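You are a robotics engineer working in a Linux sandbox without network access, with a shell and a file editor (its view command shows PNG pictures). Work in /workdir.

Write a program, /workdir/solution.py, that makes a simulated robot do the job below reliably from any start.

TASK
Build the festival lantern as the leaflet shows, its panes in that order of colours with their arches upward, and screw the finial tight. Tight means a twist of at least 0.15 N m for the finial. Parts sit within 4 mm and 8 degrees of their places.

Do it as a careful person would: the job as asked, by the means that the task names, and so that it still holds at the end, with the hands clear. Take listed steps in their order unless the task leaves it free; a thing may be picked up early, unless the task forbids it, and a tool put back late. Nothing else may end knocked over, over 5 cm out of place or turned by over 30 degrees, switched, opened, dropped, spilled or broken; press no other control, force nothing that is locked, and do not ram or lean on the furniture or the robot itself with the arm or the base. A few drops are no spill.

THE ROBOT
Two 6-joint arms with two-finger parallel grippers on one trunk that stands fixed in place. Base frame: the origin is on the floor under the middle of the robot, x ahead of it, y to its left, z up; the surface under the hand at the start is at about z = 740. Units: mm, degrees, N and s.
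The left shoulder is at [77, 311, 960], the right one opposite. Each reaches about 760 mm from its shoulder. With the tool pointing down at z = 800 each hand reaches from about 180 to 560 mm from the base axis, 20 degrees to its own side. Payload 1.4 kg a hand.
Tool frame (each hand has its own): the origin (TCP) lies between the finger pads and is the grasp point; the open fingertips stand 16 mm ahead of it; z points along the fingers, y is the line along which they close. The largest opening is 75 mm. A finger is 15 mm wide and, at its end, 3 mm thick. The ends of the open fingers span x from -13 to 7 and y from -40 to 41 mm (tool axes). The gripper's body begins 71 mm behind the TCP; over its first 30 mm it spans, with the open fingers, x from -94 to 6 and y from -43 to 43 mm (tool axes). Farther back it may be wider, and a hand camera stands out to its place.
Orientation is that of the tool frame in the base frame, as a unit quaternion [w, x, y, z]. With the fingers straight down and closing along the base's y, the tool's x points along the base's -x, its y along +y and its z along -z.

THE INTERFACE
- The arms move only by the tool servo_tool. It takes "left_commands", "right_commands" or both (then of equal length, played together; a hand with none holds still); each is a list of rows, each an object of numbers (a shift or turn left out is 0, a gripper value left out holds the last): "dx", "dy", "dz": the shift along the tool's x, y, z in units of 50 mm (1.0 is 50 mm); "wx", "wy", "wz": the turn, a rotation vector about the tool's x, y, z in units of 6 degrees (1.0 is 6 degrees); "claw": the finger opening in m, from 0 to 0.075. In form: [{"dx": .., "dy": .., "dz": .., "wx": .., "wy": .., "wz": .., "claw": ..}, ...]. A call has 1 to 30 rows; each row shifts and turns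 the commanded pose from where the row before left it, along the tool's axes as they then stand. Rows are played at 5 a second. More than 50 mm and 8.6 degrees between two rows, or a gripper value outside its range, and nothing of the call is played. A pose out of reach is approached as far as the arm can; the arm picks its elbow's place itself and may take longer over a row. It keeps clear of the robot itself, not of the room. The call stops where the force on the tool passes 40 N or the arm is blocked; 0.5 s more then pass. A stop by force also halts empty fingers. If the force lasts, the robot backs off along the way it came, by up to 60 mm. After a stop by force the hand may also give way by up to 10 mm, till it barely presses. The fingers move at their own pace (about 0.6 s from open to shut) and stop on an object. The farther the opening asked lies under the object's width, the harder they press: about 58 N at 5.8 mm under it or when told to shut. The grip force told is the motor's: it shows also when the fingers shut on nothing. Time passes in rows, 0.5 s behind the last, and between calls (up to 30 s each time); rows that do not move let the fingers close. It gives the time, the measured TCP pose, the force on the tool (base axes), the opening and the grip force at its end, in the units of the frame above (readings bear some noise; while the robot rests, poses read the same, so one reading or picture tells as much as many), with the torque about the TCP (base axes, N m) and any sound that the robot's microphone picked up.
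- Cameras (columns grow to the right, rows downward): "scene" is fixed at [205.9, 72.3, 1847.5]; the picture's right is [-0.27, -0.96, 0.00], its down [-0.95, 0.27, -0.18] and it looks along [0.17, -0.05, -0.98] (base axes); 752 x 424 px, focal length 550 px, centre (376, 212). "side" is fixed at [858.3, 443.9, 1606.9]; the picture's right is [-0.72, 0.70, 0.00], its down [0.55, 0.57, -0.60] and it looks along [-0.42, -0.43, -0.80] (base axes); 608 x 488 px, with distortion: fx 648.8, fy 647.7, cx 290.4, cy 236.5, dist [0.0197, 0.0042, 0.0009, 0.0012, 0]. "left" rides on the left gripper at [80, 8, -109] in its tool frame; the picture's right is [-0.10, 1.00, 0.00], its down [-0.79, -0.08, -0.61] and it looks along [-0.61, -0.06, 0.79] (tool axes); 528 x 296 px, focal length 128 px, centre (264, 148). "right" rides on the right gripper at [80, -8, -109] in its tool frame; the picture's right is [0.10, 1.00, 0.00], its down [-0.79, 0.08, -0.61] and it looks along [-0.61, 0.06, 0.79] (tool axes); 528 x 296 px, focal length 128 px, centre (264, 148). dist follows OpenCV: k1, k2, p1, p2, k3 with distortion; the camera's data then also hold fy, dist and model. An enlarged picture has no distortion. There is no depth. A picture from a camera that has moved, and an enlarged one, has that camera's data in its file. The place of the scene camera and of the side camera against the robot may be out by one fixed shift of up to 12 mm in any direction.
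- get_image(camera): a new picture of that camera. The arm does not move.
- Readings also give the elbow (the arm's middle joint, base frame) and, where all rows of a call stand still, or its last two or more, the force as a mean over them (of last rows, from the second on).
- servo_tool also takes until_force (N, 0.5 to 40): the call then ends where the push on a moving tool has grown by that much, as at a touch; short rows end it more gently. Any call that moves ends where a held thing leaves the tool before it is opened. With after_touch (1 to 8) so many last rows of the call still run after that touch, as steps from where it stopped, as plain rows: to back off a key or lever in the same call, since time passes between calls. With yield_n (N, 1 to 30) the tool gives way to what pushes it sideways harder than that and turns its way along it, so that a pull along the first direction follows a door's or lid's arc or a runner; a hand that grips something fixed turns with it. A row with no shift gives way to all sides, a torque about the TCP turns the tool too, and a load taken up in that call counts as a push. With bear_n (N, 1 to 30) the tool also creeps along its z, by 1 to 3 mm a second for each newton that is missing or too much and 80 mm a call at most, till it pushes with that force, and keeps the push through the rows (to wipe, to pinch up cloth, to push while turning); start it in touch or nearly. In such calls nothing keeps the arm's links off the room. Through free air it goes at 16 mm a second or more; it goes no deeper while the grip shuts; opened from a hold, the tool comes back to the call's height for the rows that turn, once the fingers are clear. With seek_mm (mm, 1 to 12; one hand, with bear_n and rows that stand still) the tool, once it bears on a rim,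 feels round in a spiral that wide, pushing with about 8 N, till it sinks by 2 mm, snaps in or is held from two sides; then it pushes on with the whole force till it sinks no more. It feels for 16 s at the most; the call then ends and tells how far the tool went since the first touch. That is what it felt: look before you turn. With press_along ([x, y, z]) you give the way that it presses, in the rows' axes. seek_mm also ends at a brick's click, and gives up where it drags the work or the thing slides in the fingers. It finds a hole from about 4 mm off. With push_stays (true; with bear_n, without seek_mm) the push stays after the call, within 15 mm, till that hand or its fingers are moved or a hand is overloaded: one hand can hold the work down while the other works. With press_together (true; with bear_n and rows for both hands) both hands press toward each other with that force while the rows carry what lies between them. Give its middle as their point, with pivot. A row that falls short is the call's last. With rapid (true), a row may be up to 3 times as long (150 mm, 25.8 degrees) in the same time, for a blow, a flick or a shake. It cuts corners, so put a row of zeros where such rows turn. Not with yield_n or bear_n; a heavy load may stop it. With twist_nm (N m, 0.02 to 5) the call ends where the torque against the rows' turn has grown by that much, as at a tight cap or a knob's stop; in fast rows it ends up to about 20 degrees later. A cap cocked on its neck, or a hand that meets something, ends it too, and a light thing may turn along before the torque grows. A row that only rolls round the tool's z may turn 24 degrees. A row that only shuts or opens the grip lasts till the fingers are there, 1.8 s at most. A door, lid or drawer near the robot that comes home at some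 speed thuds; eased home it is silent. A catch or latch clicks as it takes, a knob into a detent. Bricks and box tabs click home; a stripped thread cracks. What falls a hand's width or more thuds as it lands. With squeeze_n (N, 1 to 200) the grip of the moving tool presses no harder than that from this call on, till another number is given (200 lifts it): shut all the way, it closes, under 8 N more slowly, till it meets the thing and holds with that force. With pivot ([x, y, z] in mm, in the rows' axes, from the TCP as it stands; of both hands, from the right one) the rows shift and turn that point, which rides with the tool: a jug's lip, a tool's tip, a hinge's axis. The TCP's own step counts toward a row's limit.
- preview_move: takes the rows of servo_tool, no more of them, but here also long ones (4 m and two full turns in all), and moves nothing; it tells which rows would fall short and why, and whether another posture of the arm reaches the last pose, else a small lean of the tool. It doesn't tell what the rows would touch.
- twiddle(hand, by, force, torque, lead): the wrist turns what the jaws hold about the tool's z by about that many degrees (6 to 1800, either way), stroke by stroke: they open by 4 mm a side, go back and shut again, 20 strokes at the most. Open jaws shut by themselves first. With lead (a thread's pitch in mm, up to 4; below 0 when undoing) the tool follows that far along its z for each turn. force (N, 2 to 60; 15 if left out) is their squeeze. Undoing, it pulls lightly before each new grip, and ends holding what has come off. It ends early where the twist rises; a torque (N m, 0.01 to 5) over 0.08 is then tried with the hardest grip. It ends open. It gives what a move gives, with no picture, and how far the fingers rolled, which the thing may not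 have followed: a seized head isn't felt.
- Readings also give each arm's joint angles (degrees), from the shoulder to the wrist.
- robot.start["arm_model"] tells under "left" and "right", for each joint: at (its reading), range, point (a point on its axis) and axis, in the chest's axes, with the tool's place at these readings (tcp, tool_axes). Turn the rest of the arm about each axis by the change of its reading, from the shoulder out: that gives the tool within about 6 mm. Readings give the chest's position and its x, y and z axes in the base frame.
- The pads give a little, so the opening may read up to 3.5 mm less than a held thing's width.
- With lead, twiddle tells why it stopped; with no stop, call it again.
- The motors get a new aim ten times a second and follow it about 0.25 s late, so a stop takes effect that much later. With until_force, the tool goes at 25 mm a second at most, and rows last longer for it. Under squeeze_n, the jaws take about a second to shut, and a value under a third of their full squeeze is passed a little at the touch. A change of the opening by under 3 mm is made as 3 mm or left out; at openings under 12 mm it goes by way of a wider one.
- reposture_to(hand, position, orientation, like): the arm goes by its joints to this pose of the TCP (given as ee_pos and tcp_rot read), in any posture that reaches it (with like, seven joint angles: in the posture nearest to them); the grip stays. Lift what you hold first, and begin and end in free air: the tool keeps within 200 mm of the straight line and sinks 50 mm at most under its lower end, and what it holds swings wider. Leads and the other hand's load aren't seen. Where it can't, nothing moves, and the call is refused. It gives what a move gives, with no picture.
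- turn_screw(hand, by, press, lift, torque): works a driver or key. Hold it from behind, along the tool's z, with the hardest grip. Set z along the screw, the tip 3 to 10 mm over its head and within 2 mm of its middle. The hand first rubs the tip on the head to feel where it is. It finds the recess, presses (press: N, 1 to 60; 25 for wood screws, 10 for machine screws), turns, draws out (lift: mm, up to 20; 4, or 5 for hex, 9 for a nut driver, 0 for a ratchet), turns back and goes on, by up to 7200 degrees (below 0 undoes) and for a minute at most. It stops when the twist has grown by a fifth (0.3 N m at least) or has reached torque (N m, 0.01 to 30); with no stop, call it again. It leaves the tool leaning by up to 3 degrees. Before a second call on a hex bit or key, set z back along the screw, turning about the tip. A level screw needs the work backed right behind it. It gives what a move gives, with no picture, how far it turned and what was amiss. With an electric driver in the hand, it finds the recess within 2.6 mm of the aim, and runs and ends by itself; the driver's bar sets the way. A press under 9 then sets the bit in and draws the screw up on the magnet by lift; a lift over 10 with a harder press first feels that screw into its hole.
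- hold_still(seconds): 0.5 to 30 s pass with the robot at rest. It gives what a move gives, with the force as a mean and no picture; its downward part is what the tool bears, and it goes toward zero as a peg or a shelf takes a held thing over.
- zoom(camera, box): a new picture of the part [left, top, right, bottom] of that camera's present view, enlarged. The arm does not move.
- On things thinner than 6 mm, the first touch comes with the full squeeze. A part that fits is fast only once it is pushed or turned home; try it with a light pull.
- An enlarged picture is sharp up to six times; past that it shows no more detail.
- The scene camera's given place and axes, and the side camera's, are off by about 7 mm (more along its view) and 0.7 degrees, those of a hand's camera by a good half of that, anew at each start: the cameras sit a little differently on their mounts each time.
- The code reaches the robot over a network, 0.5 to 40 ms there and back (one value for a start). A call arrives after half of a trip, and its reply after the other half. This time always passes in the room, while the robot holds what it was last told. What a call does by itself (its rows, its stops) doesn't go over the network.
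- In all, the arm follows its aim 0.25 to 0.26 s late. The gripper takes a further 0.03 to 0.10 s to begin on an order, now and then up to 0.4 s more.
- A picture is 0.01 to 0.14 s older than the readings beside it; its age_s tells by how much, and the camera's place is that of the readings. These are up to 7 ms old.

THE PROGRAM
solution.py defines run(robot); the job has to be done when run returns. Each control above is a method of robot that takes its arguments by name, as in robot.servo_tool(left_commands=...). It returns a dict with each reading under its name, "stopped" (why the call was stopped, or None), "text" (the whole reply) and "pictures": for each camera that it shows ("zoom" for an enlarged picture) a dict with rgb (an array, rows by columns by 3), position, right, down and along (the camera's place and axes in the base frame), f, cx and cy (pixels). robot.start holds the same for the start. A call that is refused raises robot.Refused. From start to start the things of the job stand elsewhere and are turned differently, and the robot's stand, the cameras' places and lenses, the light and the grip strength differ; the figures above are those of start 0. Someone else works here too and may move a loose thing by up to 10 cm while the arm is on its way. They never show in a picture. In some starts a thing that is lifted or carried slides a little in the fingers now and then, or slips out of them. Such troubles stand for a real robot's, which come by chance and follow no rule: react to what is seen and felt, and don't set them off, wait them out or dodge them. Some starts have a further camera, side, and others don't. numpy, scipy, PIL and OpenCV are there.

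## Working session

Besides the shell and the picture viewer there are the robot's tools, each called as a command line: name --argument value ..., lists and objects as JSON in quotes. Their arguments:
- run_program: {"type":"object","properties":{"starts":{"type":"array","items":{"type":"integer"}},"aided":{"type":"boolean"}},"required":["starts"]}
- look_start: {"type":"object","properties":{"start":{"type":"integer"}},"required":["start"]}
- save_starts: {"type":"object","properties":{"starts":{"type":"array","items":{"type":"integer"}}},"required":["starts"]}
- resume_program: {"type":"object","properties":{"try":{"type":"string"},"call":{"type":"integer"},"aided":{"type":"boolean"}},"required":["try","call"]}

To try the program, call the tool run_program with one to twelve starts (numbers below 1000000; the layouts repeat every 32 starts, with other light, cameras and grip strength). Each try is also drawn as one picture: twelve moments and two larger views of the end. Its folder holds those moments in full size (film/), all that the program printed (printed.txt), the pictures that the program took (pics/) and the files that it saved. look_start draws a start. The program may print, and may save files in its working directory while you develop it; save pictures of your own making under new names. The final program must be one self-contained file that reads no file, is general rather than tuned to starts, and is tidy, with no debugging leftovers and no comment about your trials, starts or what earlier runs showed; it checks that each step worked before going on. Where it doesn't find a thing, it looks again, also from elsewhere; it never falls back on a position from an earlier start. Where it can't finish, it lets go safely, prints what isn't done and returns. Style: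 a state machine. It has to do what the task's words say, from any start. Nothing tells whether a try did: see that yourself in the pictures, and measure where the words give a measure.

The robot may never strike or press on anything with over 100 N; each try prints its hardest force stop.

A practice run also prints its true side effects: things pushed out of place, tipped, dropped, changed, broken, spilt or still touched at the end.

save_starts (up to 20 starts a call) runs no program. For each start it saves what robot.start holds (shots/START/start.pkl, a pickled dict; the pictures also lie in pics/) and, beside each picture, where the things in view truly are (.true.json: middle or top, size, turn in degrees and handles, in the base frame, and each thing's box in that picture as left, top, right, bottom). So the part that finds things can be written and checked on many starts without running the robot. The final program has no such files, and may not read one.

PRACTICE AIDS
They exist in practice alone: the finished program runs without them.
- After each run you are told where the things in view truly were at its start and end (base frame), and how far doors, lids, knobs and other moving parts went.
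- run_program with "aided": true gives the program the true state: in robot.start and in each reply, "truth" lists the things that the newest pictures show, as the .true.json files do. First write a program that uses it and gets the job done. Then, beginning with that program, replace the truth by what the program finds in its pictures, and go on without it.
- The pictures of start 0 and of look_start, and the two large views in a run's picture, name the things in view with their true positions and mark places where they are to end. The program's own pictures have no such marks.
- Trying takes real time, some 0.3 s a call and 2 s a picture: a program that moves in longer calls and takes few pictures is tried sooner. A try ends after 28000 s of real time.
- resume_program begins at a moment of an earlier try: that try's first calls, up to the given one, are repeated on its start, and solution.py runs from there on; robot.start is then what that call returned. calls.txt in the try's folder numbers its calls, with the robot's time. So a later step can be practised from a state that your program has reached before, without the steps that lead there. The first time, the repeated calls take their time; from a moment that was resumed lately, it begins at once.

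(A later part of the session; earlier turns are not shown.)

View /workdir/v/a.png

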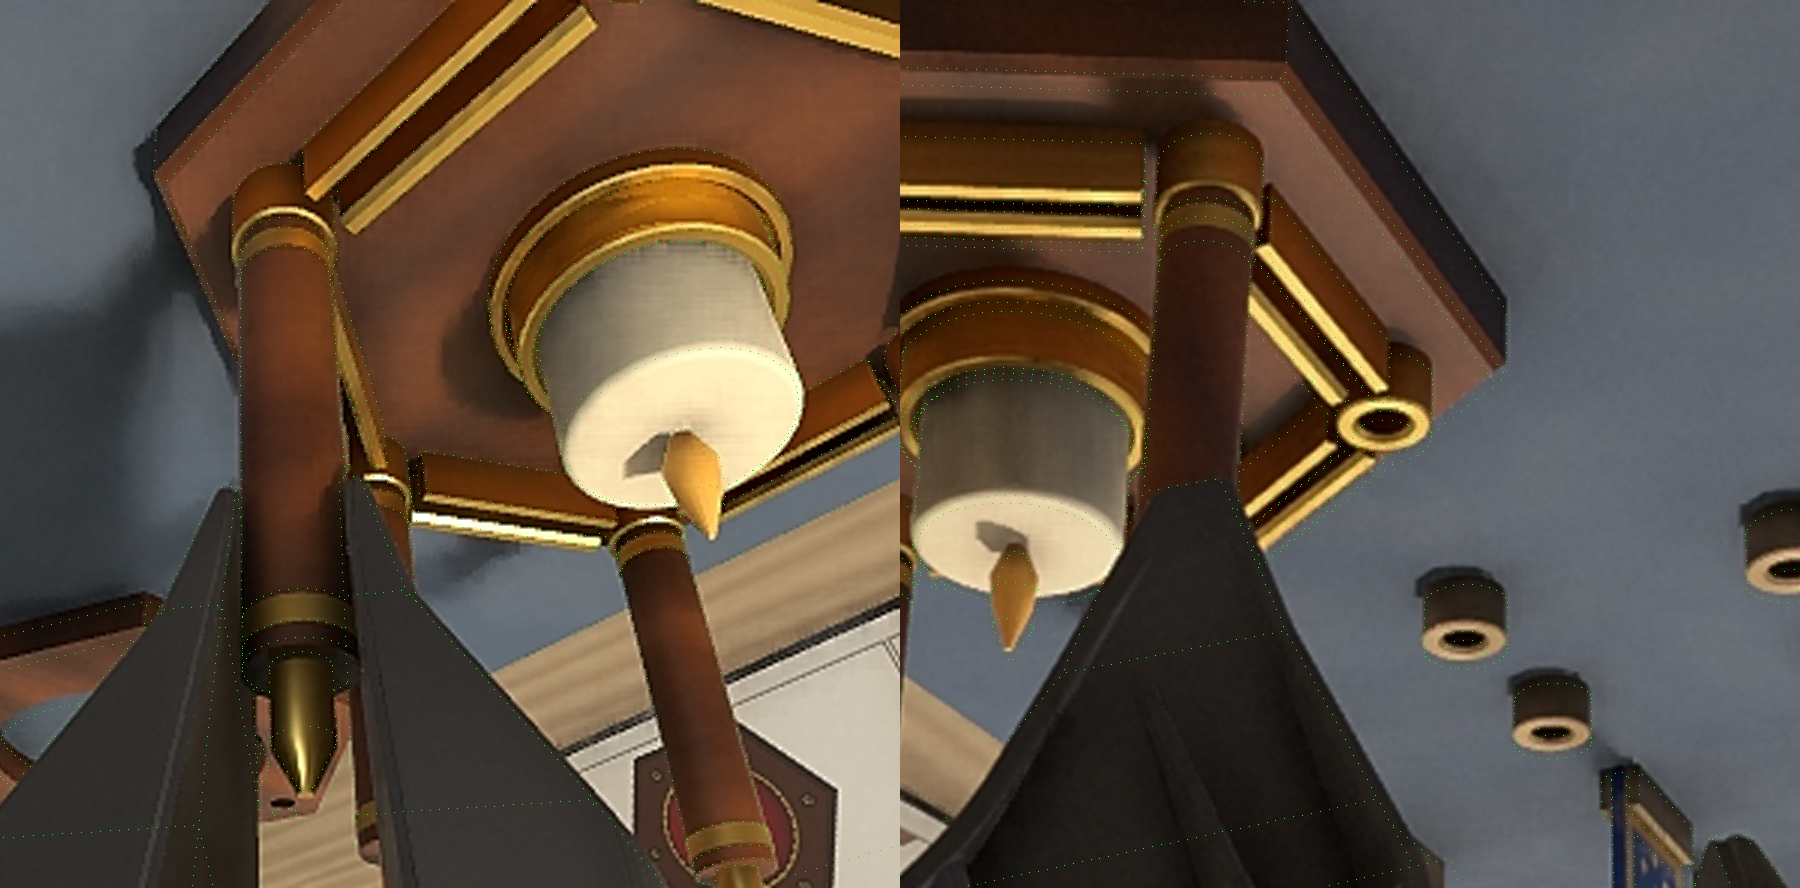

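```bash
cd /workdir && grep -E "FIND|DOUBT" runs/043_start65/log.txt | sed -n '9,40p' | cut -c1-190; python3 - <<'EOF'
import cv2,numpy as np,glob
fs=sorted(glob.glob('/workdir/runs/043_start65/f0*'))
fs=[f for f in fs if 340<int(f.split('/')[-1][1:5])<530]
ims=[]
for f in fs:
    im=cv2.imread(f); im=cv2.resize(im,(800,int(im.shape[0]*800/im.shape[1]))); cv2.putText(im,f.split('/')[-1],(3,14),0,0.5,(0,255,255),1); ims.append(np.pad(im,((0,226-im.shape[0]),(0,0),(0,0))) if im.shape[0]<=226 else im[:226])
while len(ims)%2: ims.append(ims[0]*0)
cv2.imwrite('/workdir/v/a.png',np.vstack([np.hstack(ims[i:i+2]) for i in range(0,len(ims),2)]))
EOF
```

```text
[ 159  204.4]   FIND find_in_hand True pillar [-100.73  144.39   31.35] ax[-0.35 -0.35] | est-true [-0.06  0.07  0.35] tilt 0 z1.00 perched False moved 0.4 0s
[ 346  386.3]   FIND find_near True pillar [ -92.79 -133.36    0.3 ] ax[33.84 43.02] | est-true [ 6.52 14.44  8.96] tilt 90 z0.30 perched True moved 78.7 1s
[ 357  419.9]   FIND find_near True pillar [-23.61 -77.76   7.53] ax[-47.65 -31.82] | est-true [0.31 0.8  0.57] tilt 90 z0.00 perched False moved 16.3 1s
[ 372  436.1]   FIND find_in_hand True pillar [-23.31 -76.81  29.16] ax[-47.7  -31.73] | est-true [1.57 0.83 0.47] tilt 90 z-0.01 perched False moved 0.6 0s
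[ 413  469.3]   DOUBTFUL ['pillar [ 60.95 -37.26  16.  ] ax[-0.08  0.02] | est-true [ 27.87 -21.24  39.  ] tilt 100', 'pillar [  3.42 -70.01  15.95] ax[-0.09  0.04] | est-true [ 56.33 -33.97
[ 421  489.9]   FIND find_near False pillar [ 60.95 -37.26  16.  ] ax[-0.08  0.02] | est-true [ 27.87 -21.24  39.  ] tilt 100 z1.00 perched False moved 0.0 1s
[ 430  499.4]   FIND find_part True pillar [ -57.24 -107.8     9.05] ax[ 51.7  -24.69] | est-true [0.59 0.36 1.07] tilt 90 z0.00 perched False moved 131.4 2s
[ 436  511.8]   FIND find_near True pillar [ -58.03 -108.55    8.45] ax[ 51.75 -24.58] | est-true [-0.16 -0.29  0.49] tilt 90 z0.00 perched False moved 1.1 2s
[ 442  520.9]   FIND find_near False pillar [  3.62 -69.85  15.95] ax[-0.09  0.03] | est-true [ 56.53 -33.82  -0.05] tilt 0 z1.00 perched False moved 0.0 1s
[ 451  529.6]   FIND find_part True pillar [  35.34 -113.01   15.63] ax[ 49.56 -28.37] | est-true [0.19 0.74 3.37] tilt 90 z-0.08 perched True moved 119.0 2s
[ 457  542.4]   FIND find_near True pillar [  34.63 -113.89    8.49] ax[ 50.16 -27.69] | est-true [ 0.03  0.5  -0.24] tilt 90 z-0.01 perched True moved 3.6 1s
[ 463  549.9]   FIND find_near False pillar [61.57 29.24 16.04] ax[-0.1   0.03] | est-true [28.48 45.27 39.04] tilt 100 z1.00 perched False moved 0.0 1s
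[ 472  559.7]   FIND find_part False pillar [61.57 29.24 16.04] ax[-0.1   0.03] | est-true [28.48 45.27 39.04] tilt 100 z1.00 perched False moved 0.0 2s
[ 479  567.5]   FIND find_part False pillar [61.57 29.24 16.04] ax[-0.1   0.03] | est-true [28.48 45.27 39.04] tilt 100 z1.00 perched False moved 0.0 2s
[ 486  573.4]   FIND find_part False pillar [61.57 29.24 16.04] ax[-0.1   0.03] | est-true [28.48 45.27 39.04] tilt 100 z1.00 perched False moved 0.0 2s
[ 493  579.3]   FIND find_part False pillar [61.57 29.24 16.04] ax[-0.1   0.03] | est-true [28.48 45.27 39.04] tilt 100 z1.00 perched False moved 0.0 2s
[ 501  592.0]   FIND find_part False pillar [61.57 29.24 16.04] ax[-0.1   0.03] | est-true [28.48 45.27 39.04] tilt 100 z1.00 perched False moved 0.0 2s
[ 508  597.9]   FIND find_part False pillar [61.57 29.24 16.04] ax[-0.1   0.03] | est-true [28.48 45.27 39.04] tilt 100 z1.00 perched False moved 0.0 2s
[ 515  604.2]   FIND find_part True pillar [ -1.45 -50.33  26.03] ax[45.28 35.08] | est-true [ 7.43 -1.88 -5.48] tilt 100 z-0.03 perched True moved 68.2 2s
[ 521  614.9]   FIND find_near False pillar [ -1.45 -50.33  26.03] ax[45.28 35.08] | est-true [ 7.43 -1.88 -5.48] tilt 100 z-0.03 perched True moved 0.0 1s
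[ 530  624.7]   FIND find_part False pillar [ -1.45 -50.33  26.03] ax[45.28 35.08] | est-true [ 7.43 -1.88 -5.48] tilt 100 z-0.03 perched True moved 0.0 2s
[ 537  632.5]   FIND find_part False pillar [ -1.45 -50.33  26.03] ax[45.28 35.08] | est-true [ 7.43 -1.88 -5.48] tilt 100 z-0.03 perched True moved 0.0 2s
[ 544  638.3]   FIND find_part False pillar [ -1.45 -50.33  26.03] ax[45.28 35.08] | est-true [ 7.43 -1.88 -5.48] tilt 100 z-0.03 perched True moved 0.0 2s
[ 551  644.5]   FIND find_part False pillar [ -1.45 -50.33  26.03] ax[45.28 35.08] | est-true [ 7.43 -1.88 -5.48] tilt 100 z-0.03 perched True moved 0.0 2s
[ 559  657.3]   FIND find_part False pillar [ -1.45 -50.33  26.03] ax[45.28 35.08] | est-true [ 7.43 -1.88 -5.48] tilt 100 z-0.03 perched True moved 0.0 2s
[ 566  663.3]   FIND find_part False pillar [ -1.45 -50.33  26.03] ax[45.28 35.08] | est-true [ 7.43 -1.88 -5.48] tilt 100 z-0.03 perched True moved 0.0 2s
[ 573  669.5]   FIND find_part True pillar [76.9  16.74 23.18] ax[-42.13 -38.83] | est-true [ 4.92 -3.18 -6.83] tilt 100 z-0.00 perched False moved 3.1 2s
[ 579  679.2]   FIND find_near False pillar [76.9  16.74 23.18] ax[-42.13 -38.83] | est-true [ 4.92 -3.18 -6.83] tilt 100 z-0.00 perched False moved 0.0 2s
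[ 588  689.5]   FIND find_part False pillar [76.9  16.74 23.18] ax[-42.13 -38.83] | est-true [ 4.92 -3.18 -6.83] tilt 100 z-0.00 perched False moved 0.0 2s
[ 595  697.2]   FIND find_part False pillar [76.9  16.74 23.18] ax[-42.13 -38.83] | est-true [ 4.92 -3.18 -6.83] tilt 100 z-0.00 perched False moved 0.0 2s
[ 602  703.1]   FIND find_part False pillar [76.9  16.74 23.18] ax[-42.13 -38.83] | est-true [ 4.92 -3.18 -6.83] tilt 100 z-0.00 perched False moved 0.0 2s
[ 609  709.2]   FIND find_part False pillar [76.9  16.74 23.18] ax[-42.13 -38.83] | est-true [ 4.92 -3.18 -6.83] tilt 100 z-0.00 perched False moved 0.0 2s
```

View /workdir/v/a.png

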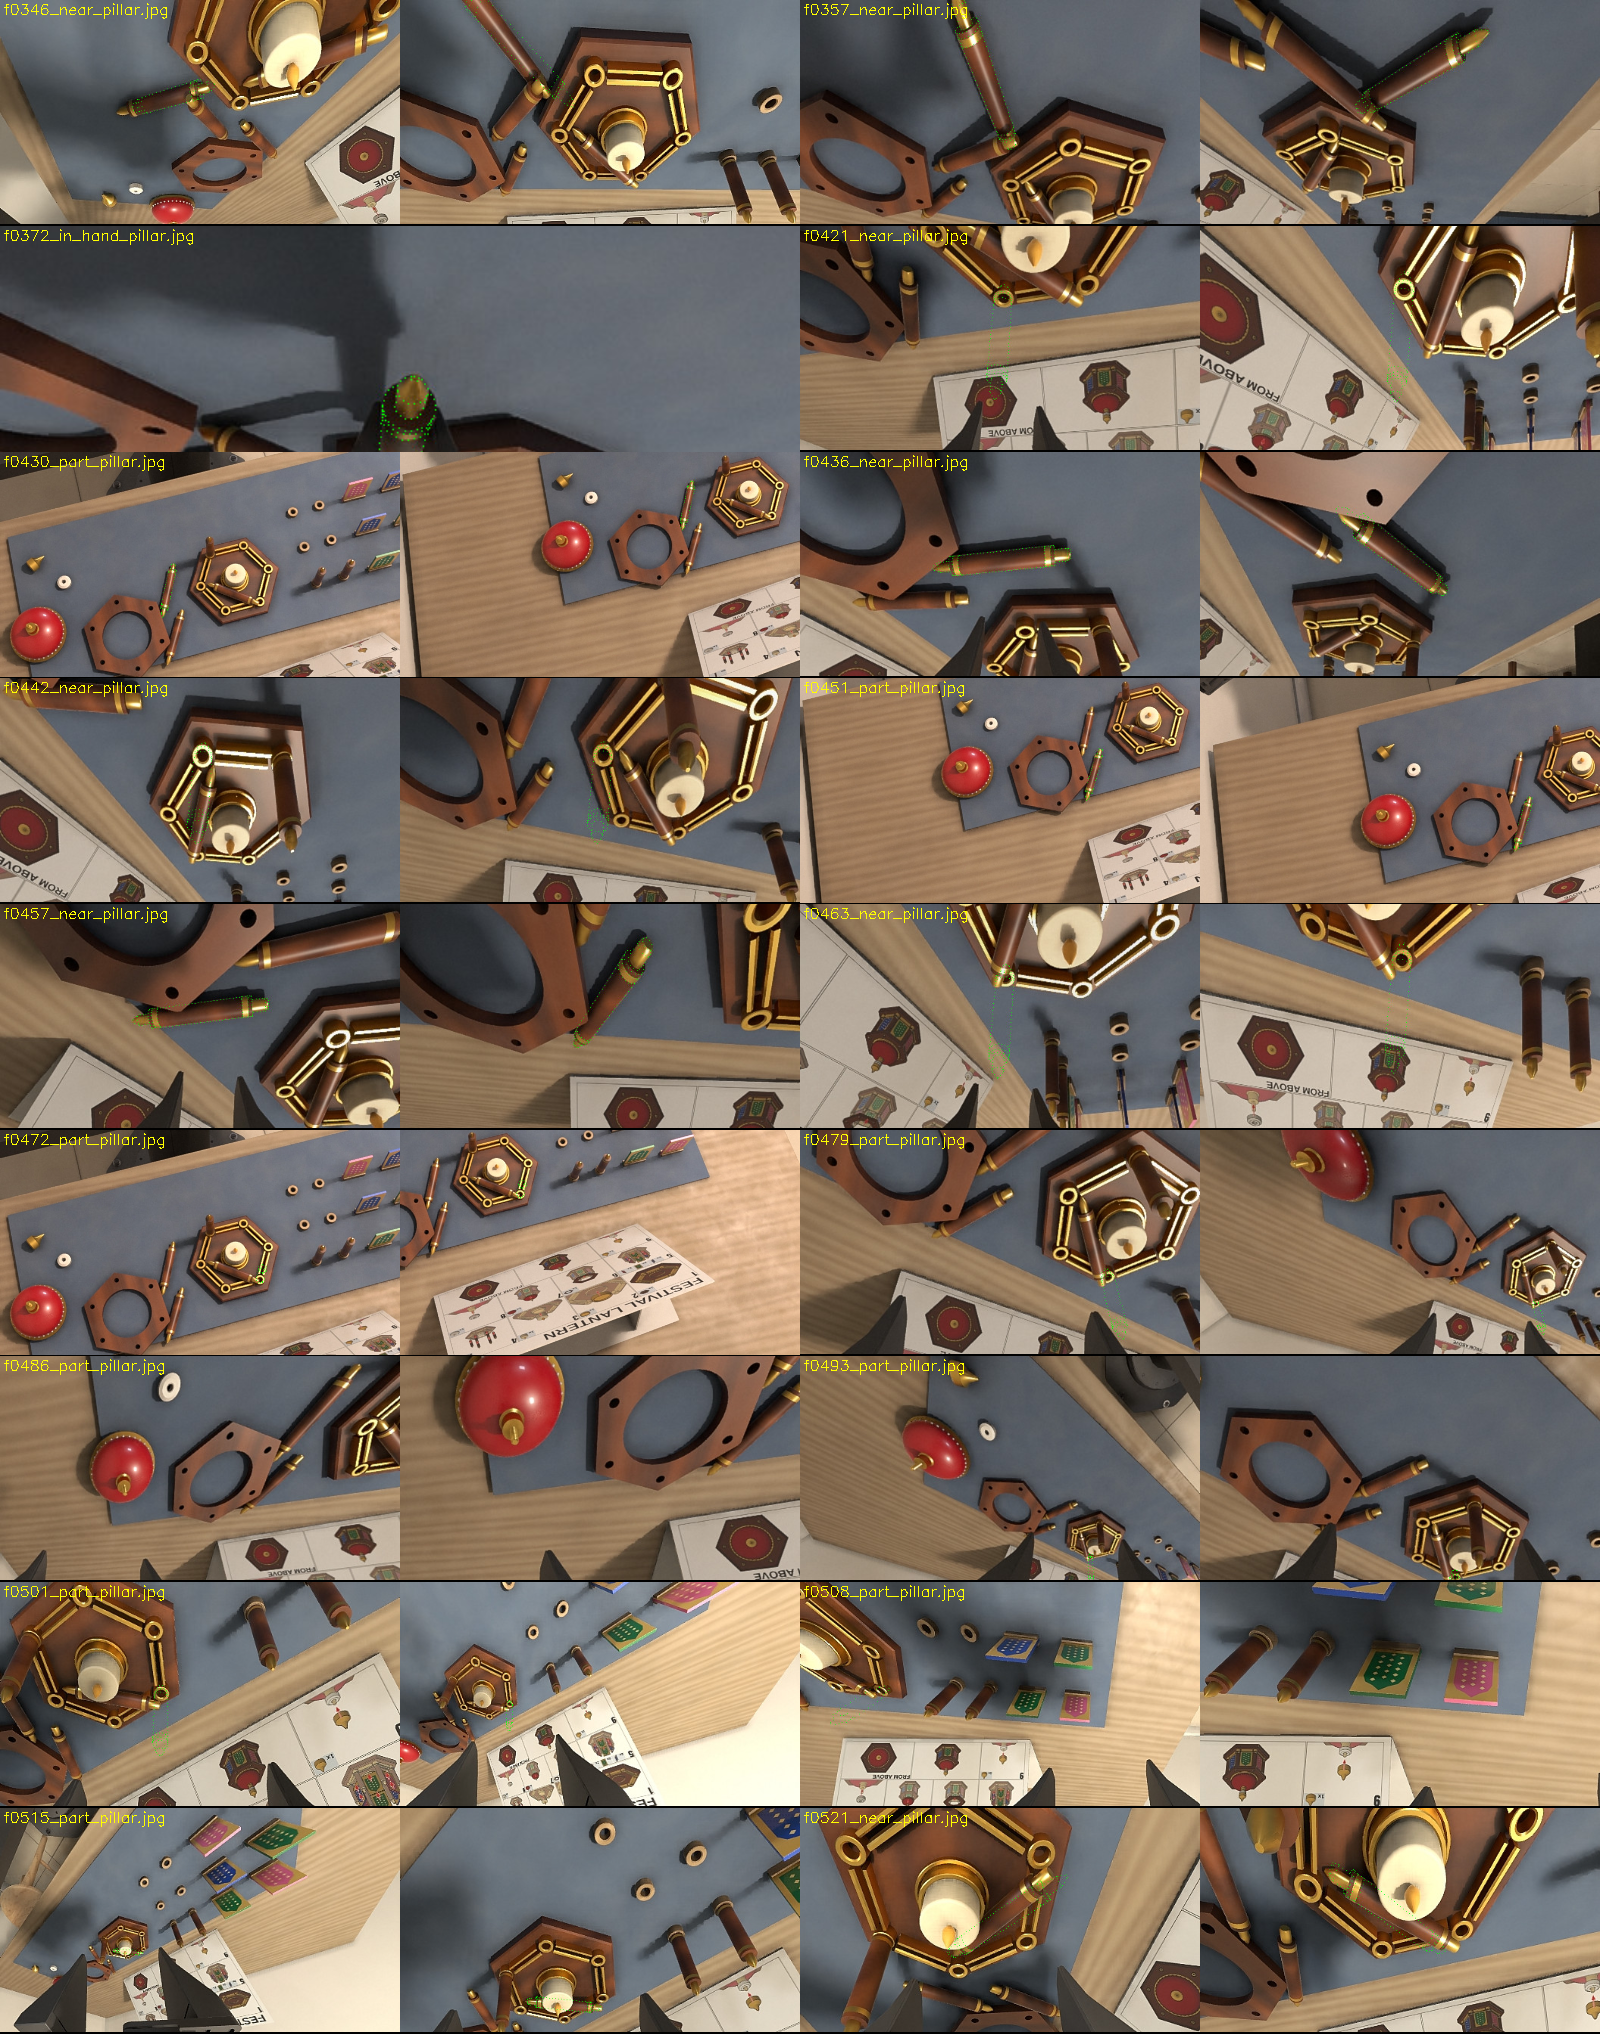

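```bash
cd /workdir && export OMP_NUM_THREADS=1 OPENBLAS_NUM_THREADS=1; python3 rf.py 043_start65 579;  python3 rf.py 043_start65 521; sed -n 5,62p src/b2_colours.py | cut -c1-130 | grep -E "wood|gilt|brass|frame" -A1 | grep -v "^--"
```

```text
run gave False [ 37.92 -19.18  23.17] [-0.74 -0.68 -0.  ]
0 c[ 37.9 -19.2  23.2] ax[-0.74 -0.68 -0.  ] -> c[ 36.6 -21.9  25.2] ax[-0.68 -0.73 -0.11] -0 True ev [-154. 1941.] sup [57.82  0.29] h-2.0
118 c[ 28.6 -12.4  30.7] ax[-0.73 -0.67 -0.15] -> c[ 33.6 -16.   30.4] ax[-0.62 -0.77 -0.17] 0 True ev [ 196. 1853.] sup [118.23   0.65] h0.9
94 c[ 30.9 -10.2  32. ] ax[0.71 0.68 0.16] -> c[ 36.2 -13.1  30.9] ax[0.61 0.77 0.18] 0 True ev [ 167. 1783.] sup [111.35   0.62] h0.4
run gave False [ 40.43 -17.88  24.52] [ 0.79  0.61 -0.03]
0 c[ 40.4 -17.9  24.5] ax[ 0.79  0.61 -0.03] -> c[ 38.9 -16.4  24.4] ax[0.73 0.68 0.  ] -0 True ev [-254. 2528.] sup [66.08  0.28] h1.1
99 c[ 32.5 -11.1  32.2] ax[0.68 0.71 0.18] -> c[ 35.4 -12.1  30.6] ax[0.63 0.75 0.2 ] 0 True ev [  99. 2422.] sup [103.87   0.4 ] h-0.7
97 c[25.3 -2.8 25.1] ax[-0.98 -0.21  0.05] -> c[29.  -3.9 25.4] ax[-0.96 -0.24  0.15] -0 True ev [ -22. 1101.] sup [10.66  0.13] h-3.8
79 c[ 32.1 -14.6  30.7] ax[-0.65 -0.74 -0.17] -> c[ 33.4 -15.7  30.4] ax[-0.63 -0.76 -0.16] 0 True ev [ 161. 2527.] sup [149.19   0.59] h1.3
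73 c[30.8 -6.7 31.6] ax[-0.89 -0.41  0.21] -> c[33.2 -4.9 33.4] ax[-0.89 -0.35  0.3 ] -0 True ev [ -37. 1377.] sup [26.77  0.2 ] h-1.6
69 c[29.2 -7.2 32.6] ax[ 0.9   0.37 -0.25] -> c[31.3 -5.5 34.3] ax[ 0.89  0.32 -0.31] -0 True ev [ -18. 1345.] sup [22.83  0.16] h0.1
    'wood': [(0.54, (0.520, -0.418, -0.48), (0.054, 0.063, 0.21), (-0.78, 0.46, -0.21)),
             (0.46, (0.442, -0.326, -0.26), (0.077, 0.063, 0.21), (-0.90, -0.62, 0.54))],
    'wood side': [(0.74, (0.554, -0.344, -1.16), (0.055, 0.082, 0.23), (-0.63, -0.07, -0.24)),
                  (0.26, (0.395, -0.165, -1.01), (0.103, 0.072, 0.30), (-0.76, -0.48, 0.13))],
    'brass': [(0.84, (0.355, -0.907, 0.16), (0.046, 0.088, 0.25), (-0.82, -0.76, 0.62)),
              (0.16, (0.059, -0.282, 0.85), (0.041, 0.191, 0.11), (-0.59, -0.08, 0.09))],
    'brass side': [(0.18, (0.841, -1.171, -1.51), (0.163, 0.263, 0.36), (0.54, -0.76, -0.84)),
                   (0.82, (0.696, -1.190, -0.86), (0.115, 0.201, 0.29), (-0.76, -0.64, 0.44))],
    'gilt': [(0.24, (0.408, -0.813, -0.51), (0.175, 0.174, 0.21), (-0.60, -0.21, 0.05)),
             (0.76, (0.359, -0.862, -0.10), (0.069, 0.181, 0.32), (-0.80, -0.65, 0.44))],
    'outer gilt': [(0.63, (0.630, -1.440, -0.62), (0.070, 0.250, 0.31), (-0.30, -0.20, 0.00)),
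                   (0.37, (0.200, -0.550, -0.55), (0.080, 0.170, 0.31), (-0.70, 0.00, 0.00))],
    'inner gilt': [(0.37, (0.570, -1.750, -0.70), (0.045, 0.270, 0.39), (-0.40, -0.30, 0.00)),
                   (0.63, (0.510, -1.510, -0.34), (0.045, 0.260, 0.39), (-0.60, -0.30, 0.00))],
    'frame': [(0.06, (0.183, -0.413, -0.21), (0.449, 0.273, 0.44), (0.53, -0.41, 0.04)),
              (0.94, (0.316, -0.687, 0.00), (0.035, 0.097, 0.18), (-0.55, -0.41, 0.17))],
```

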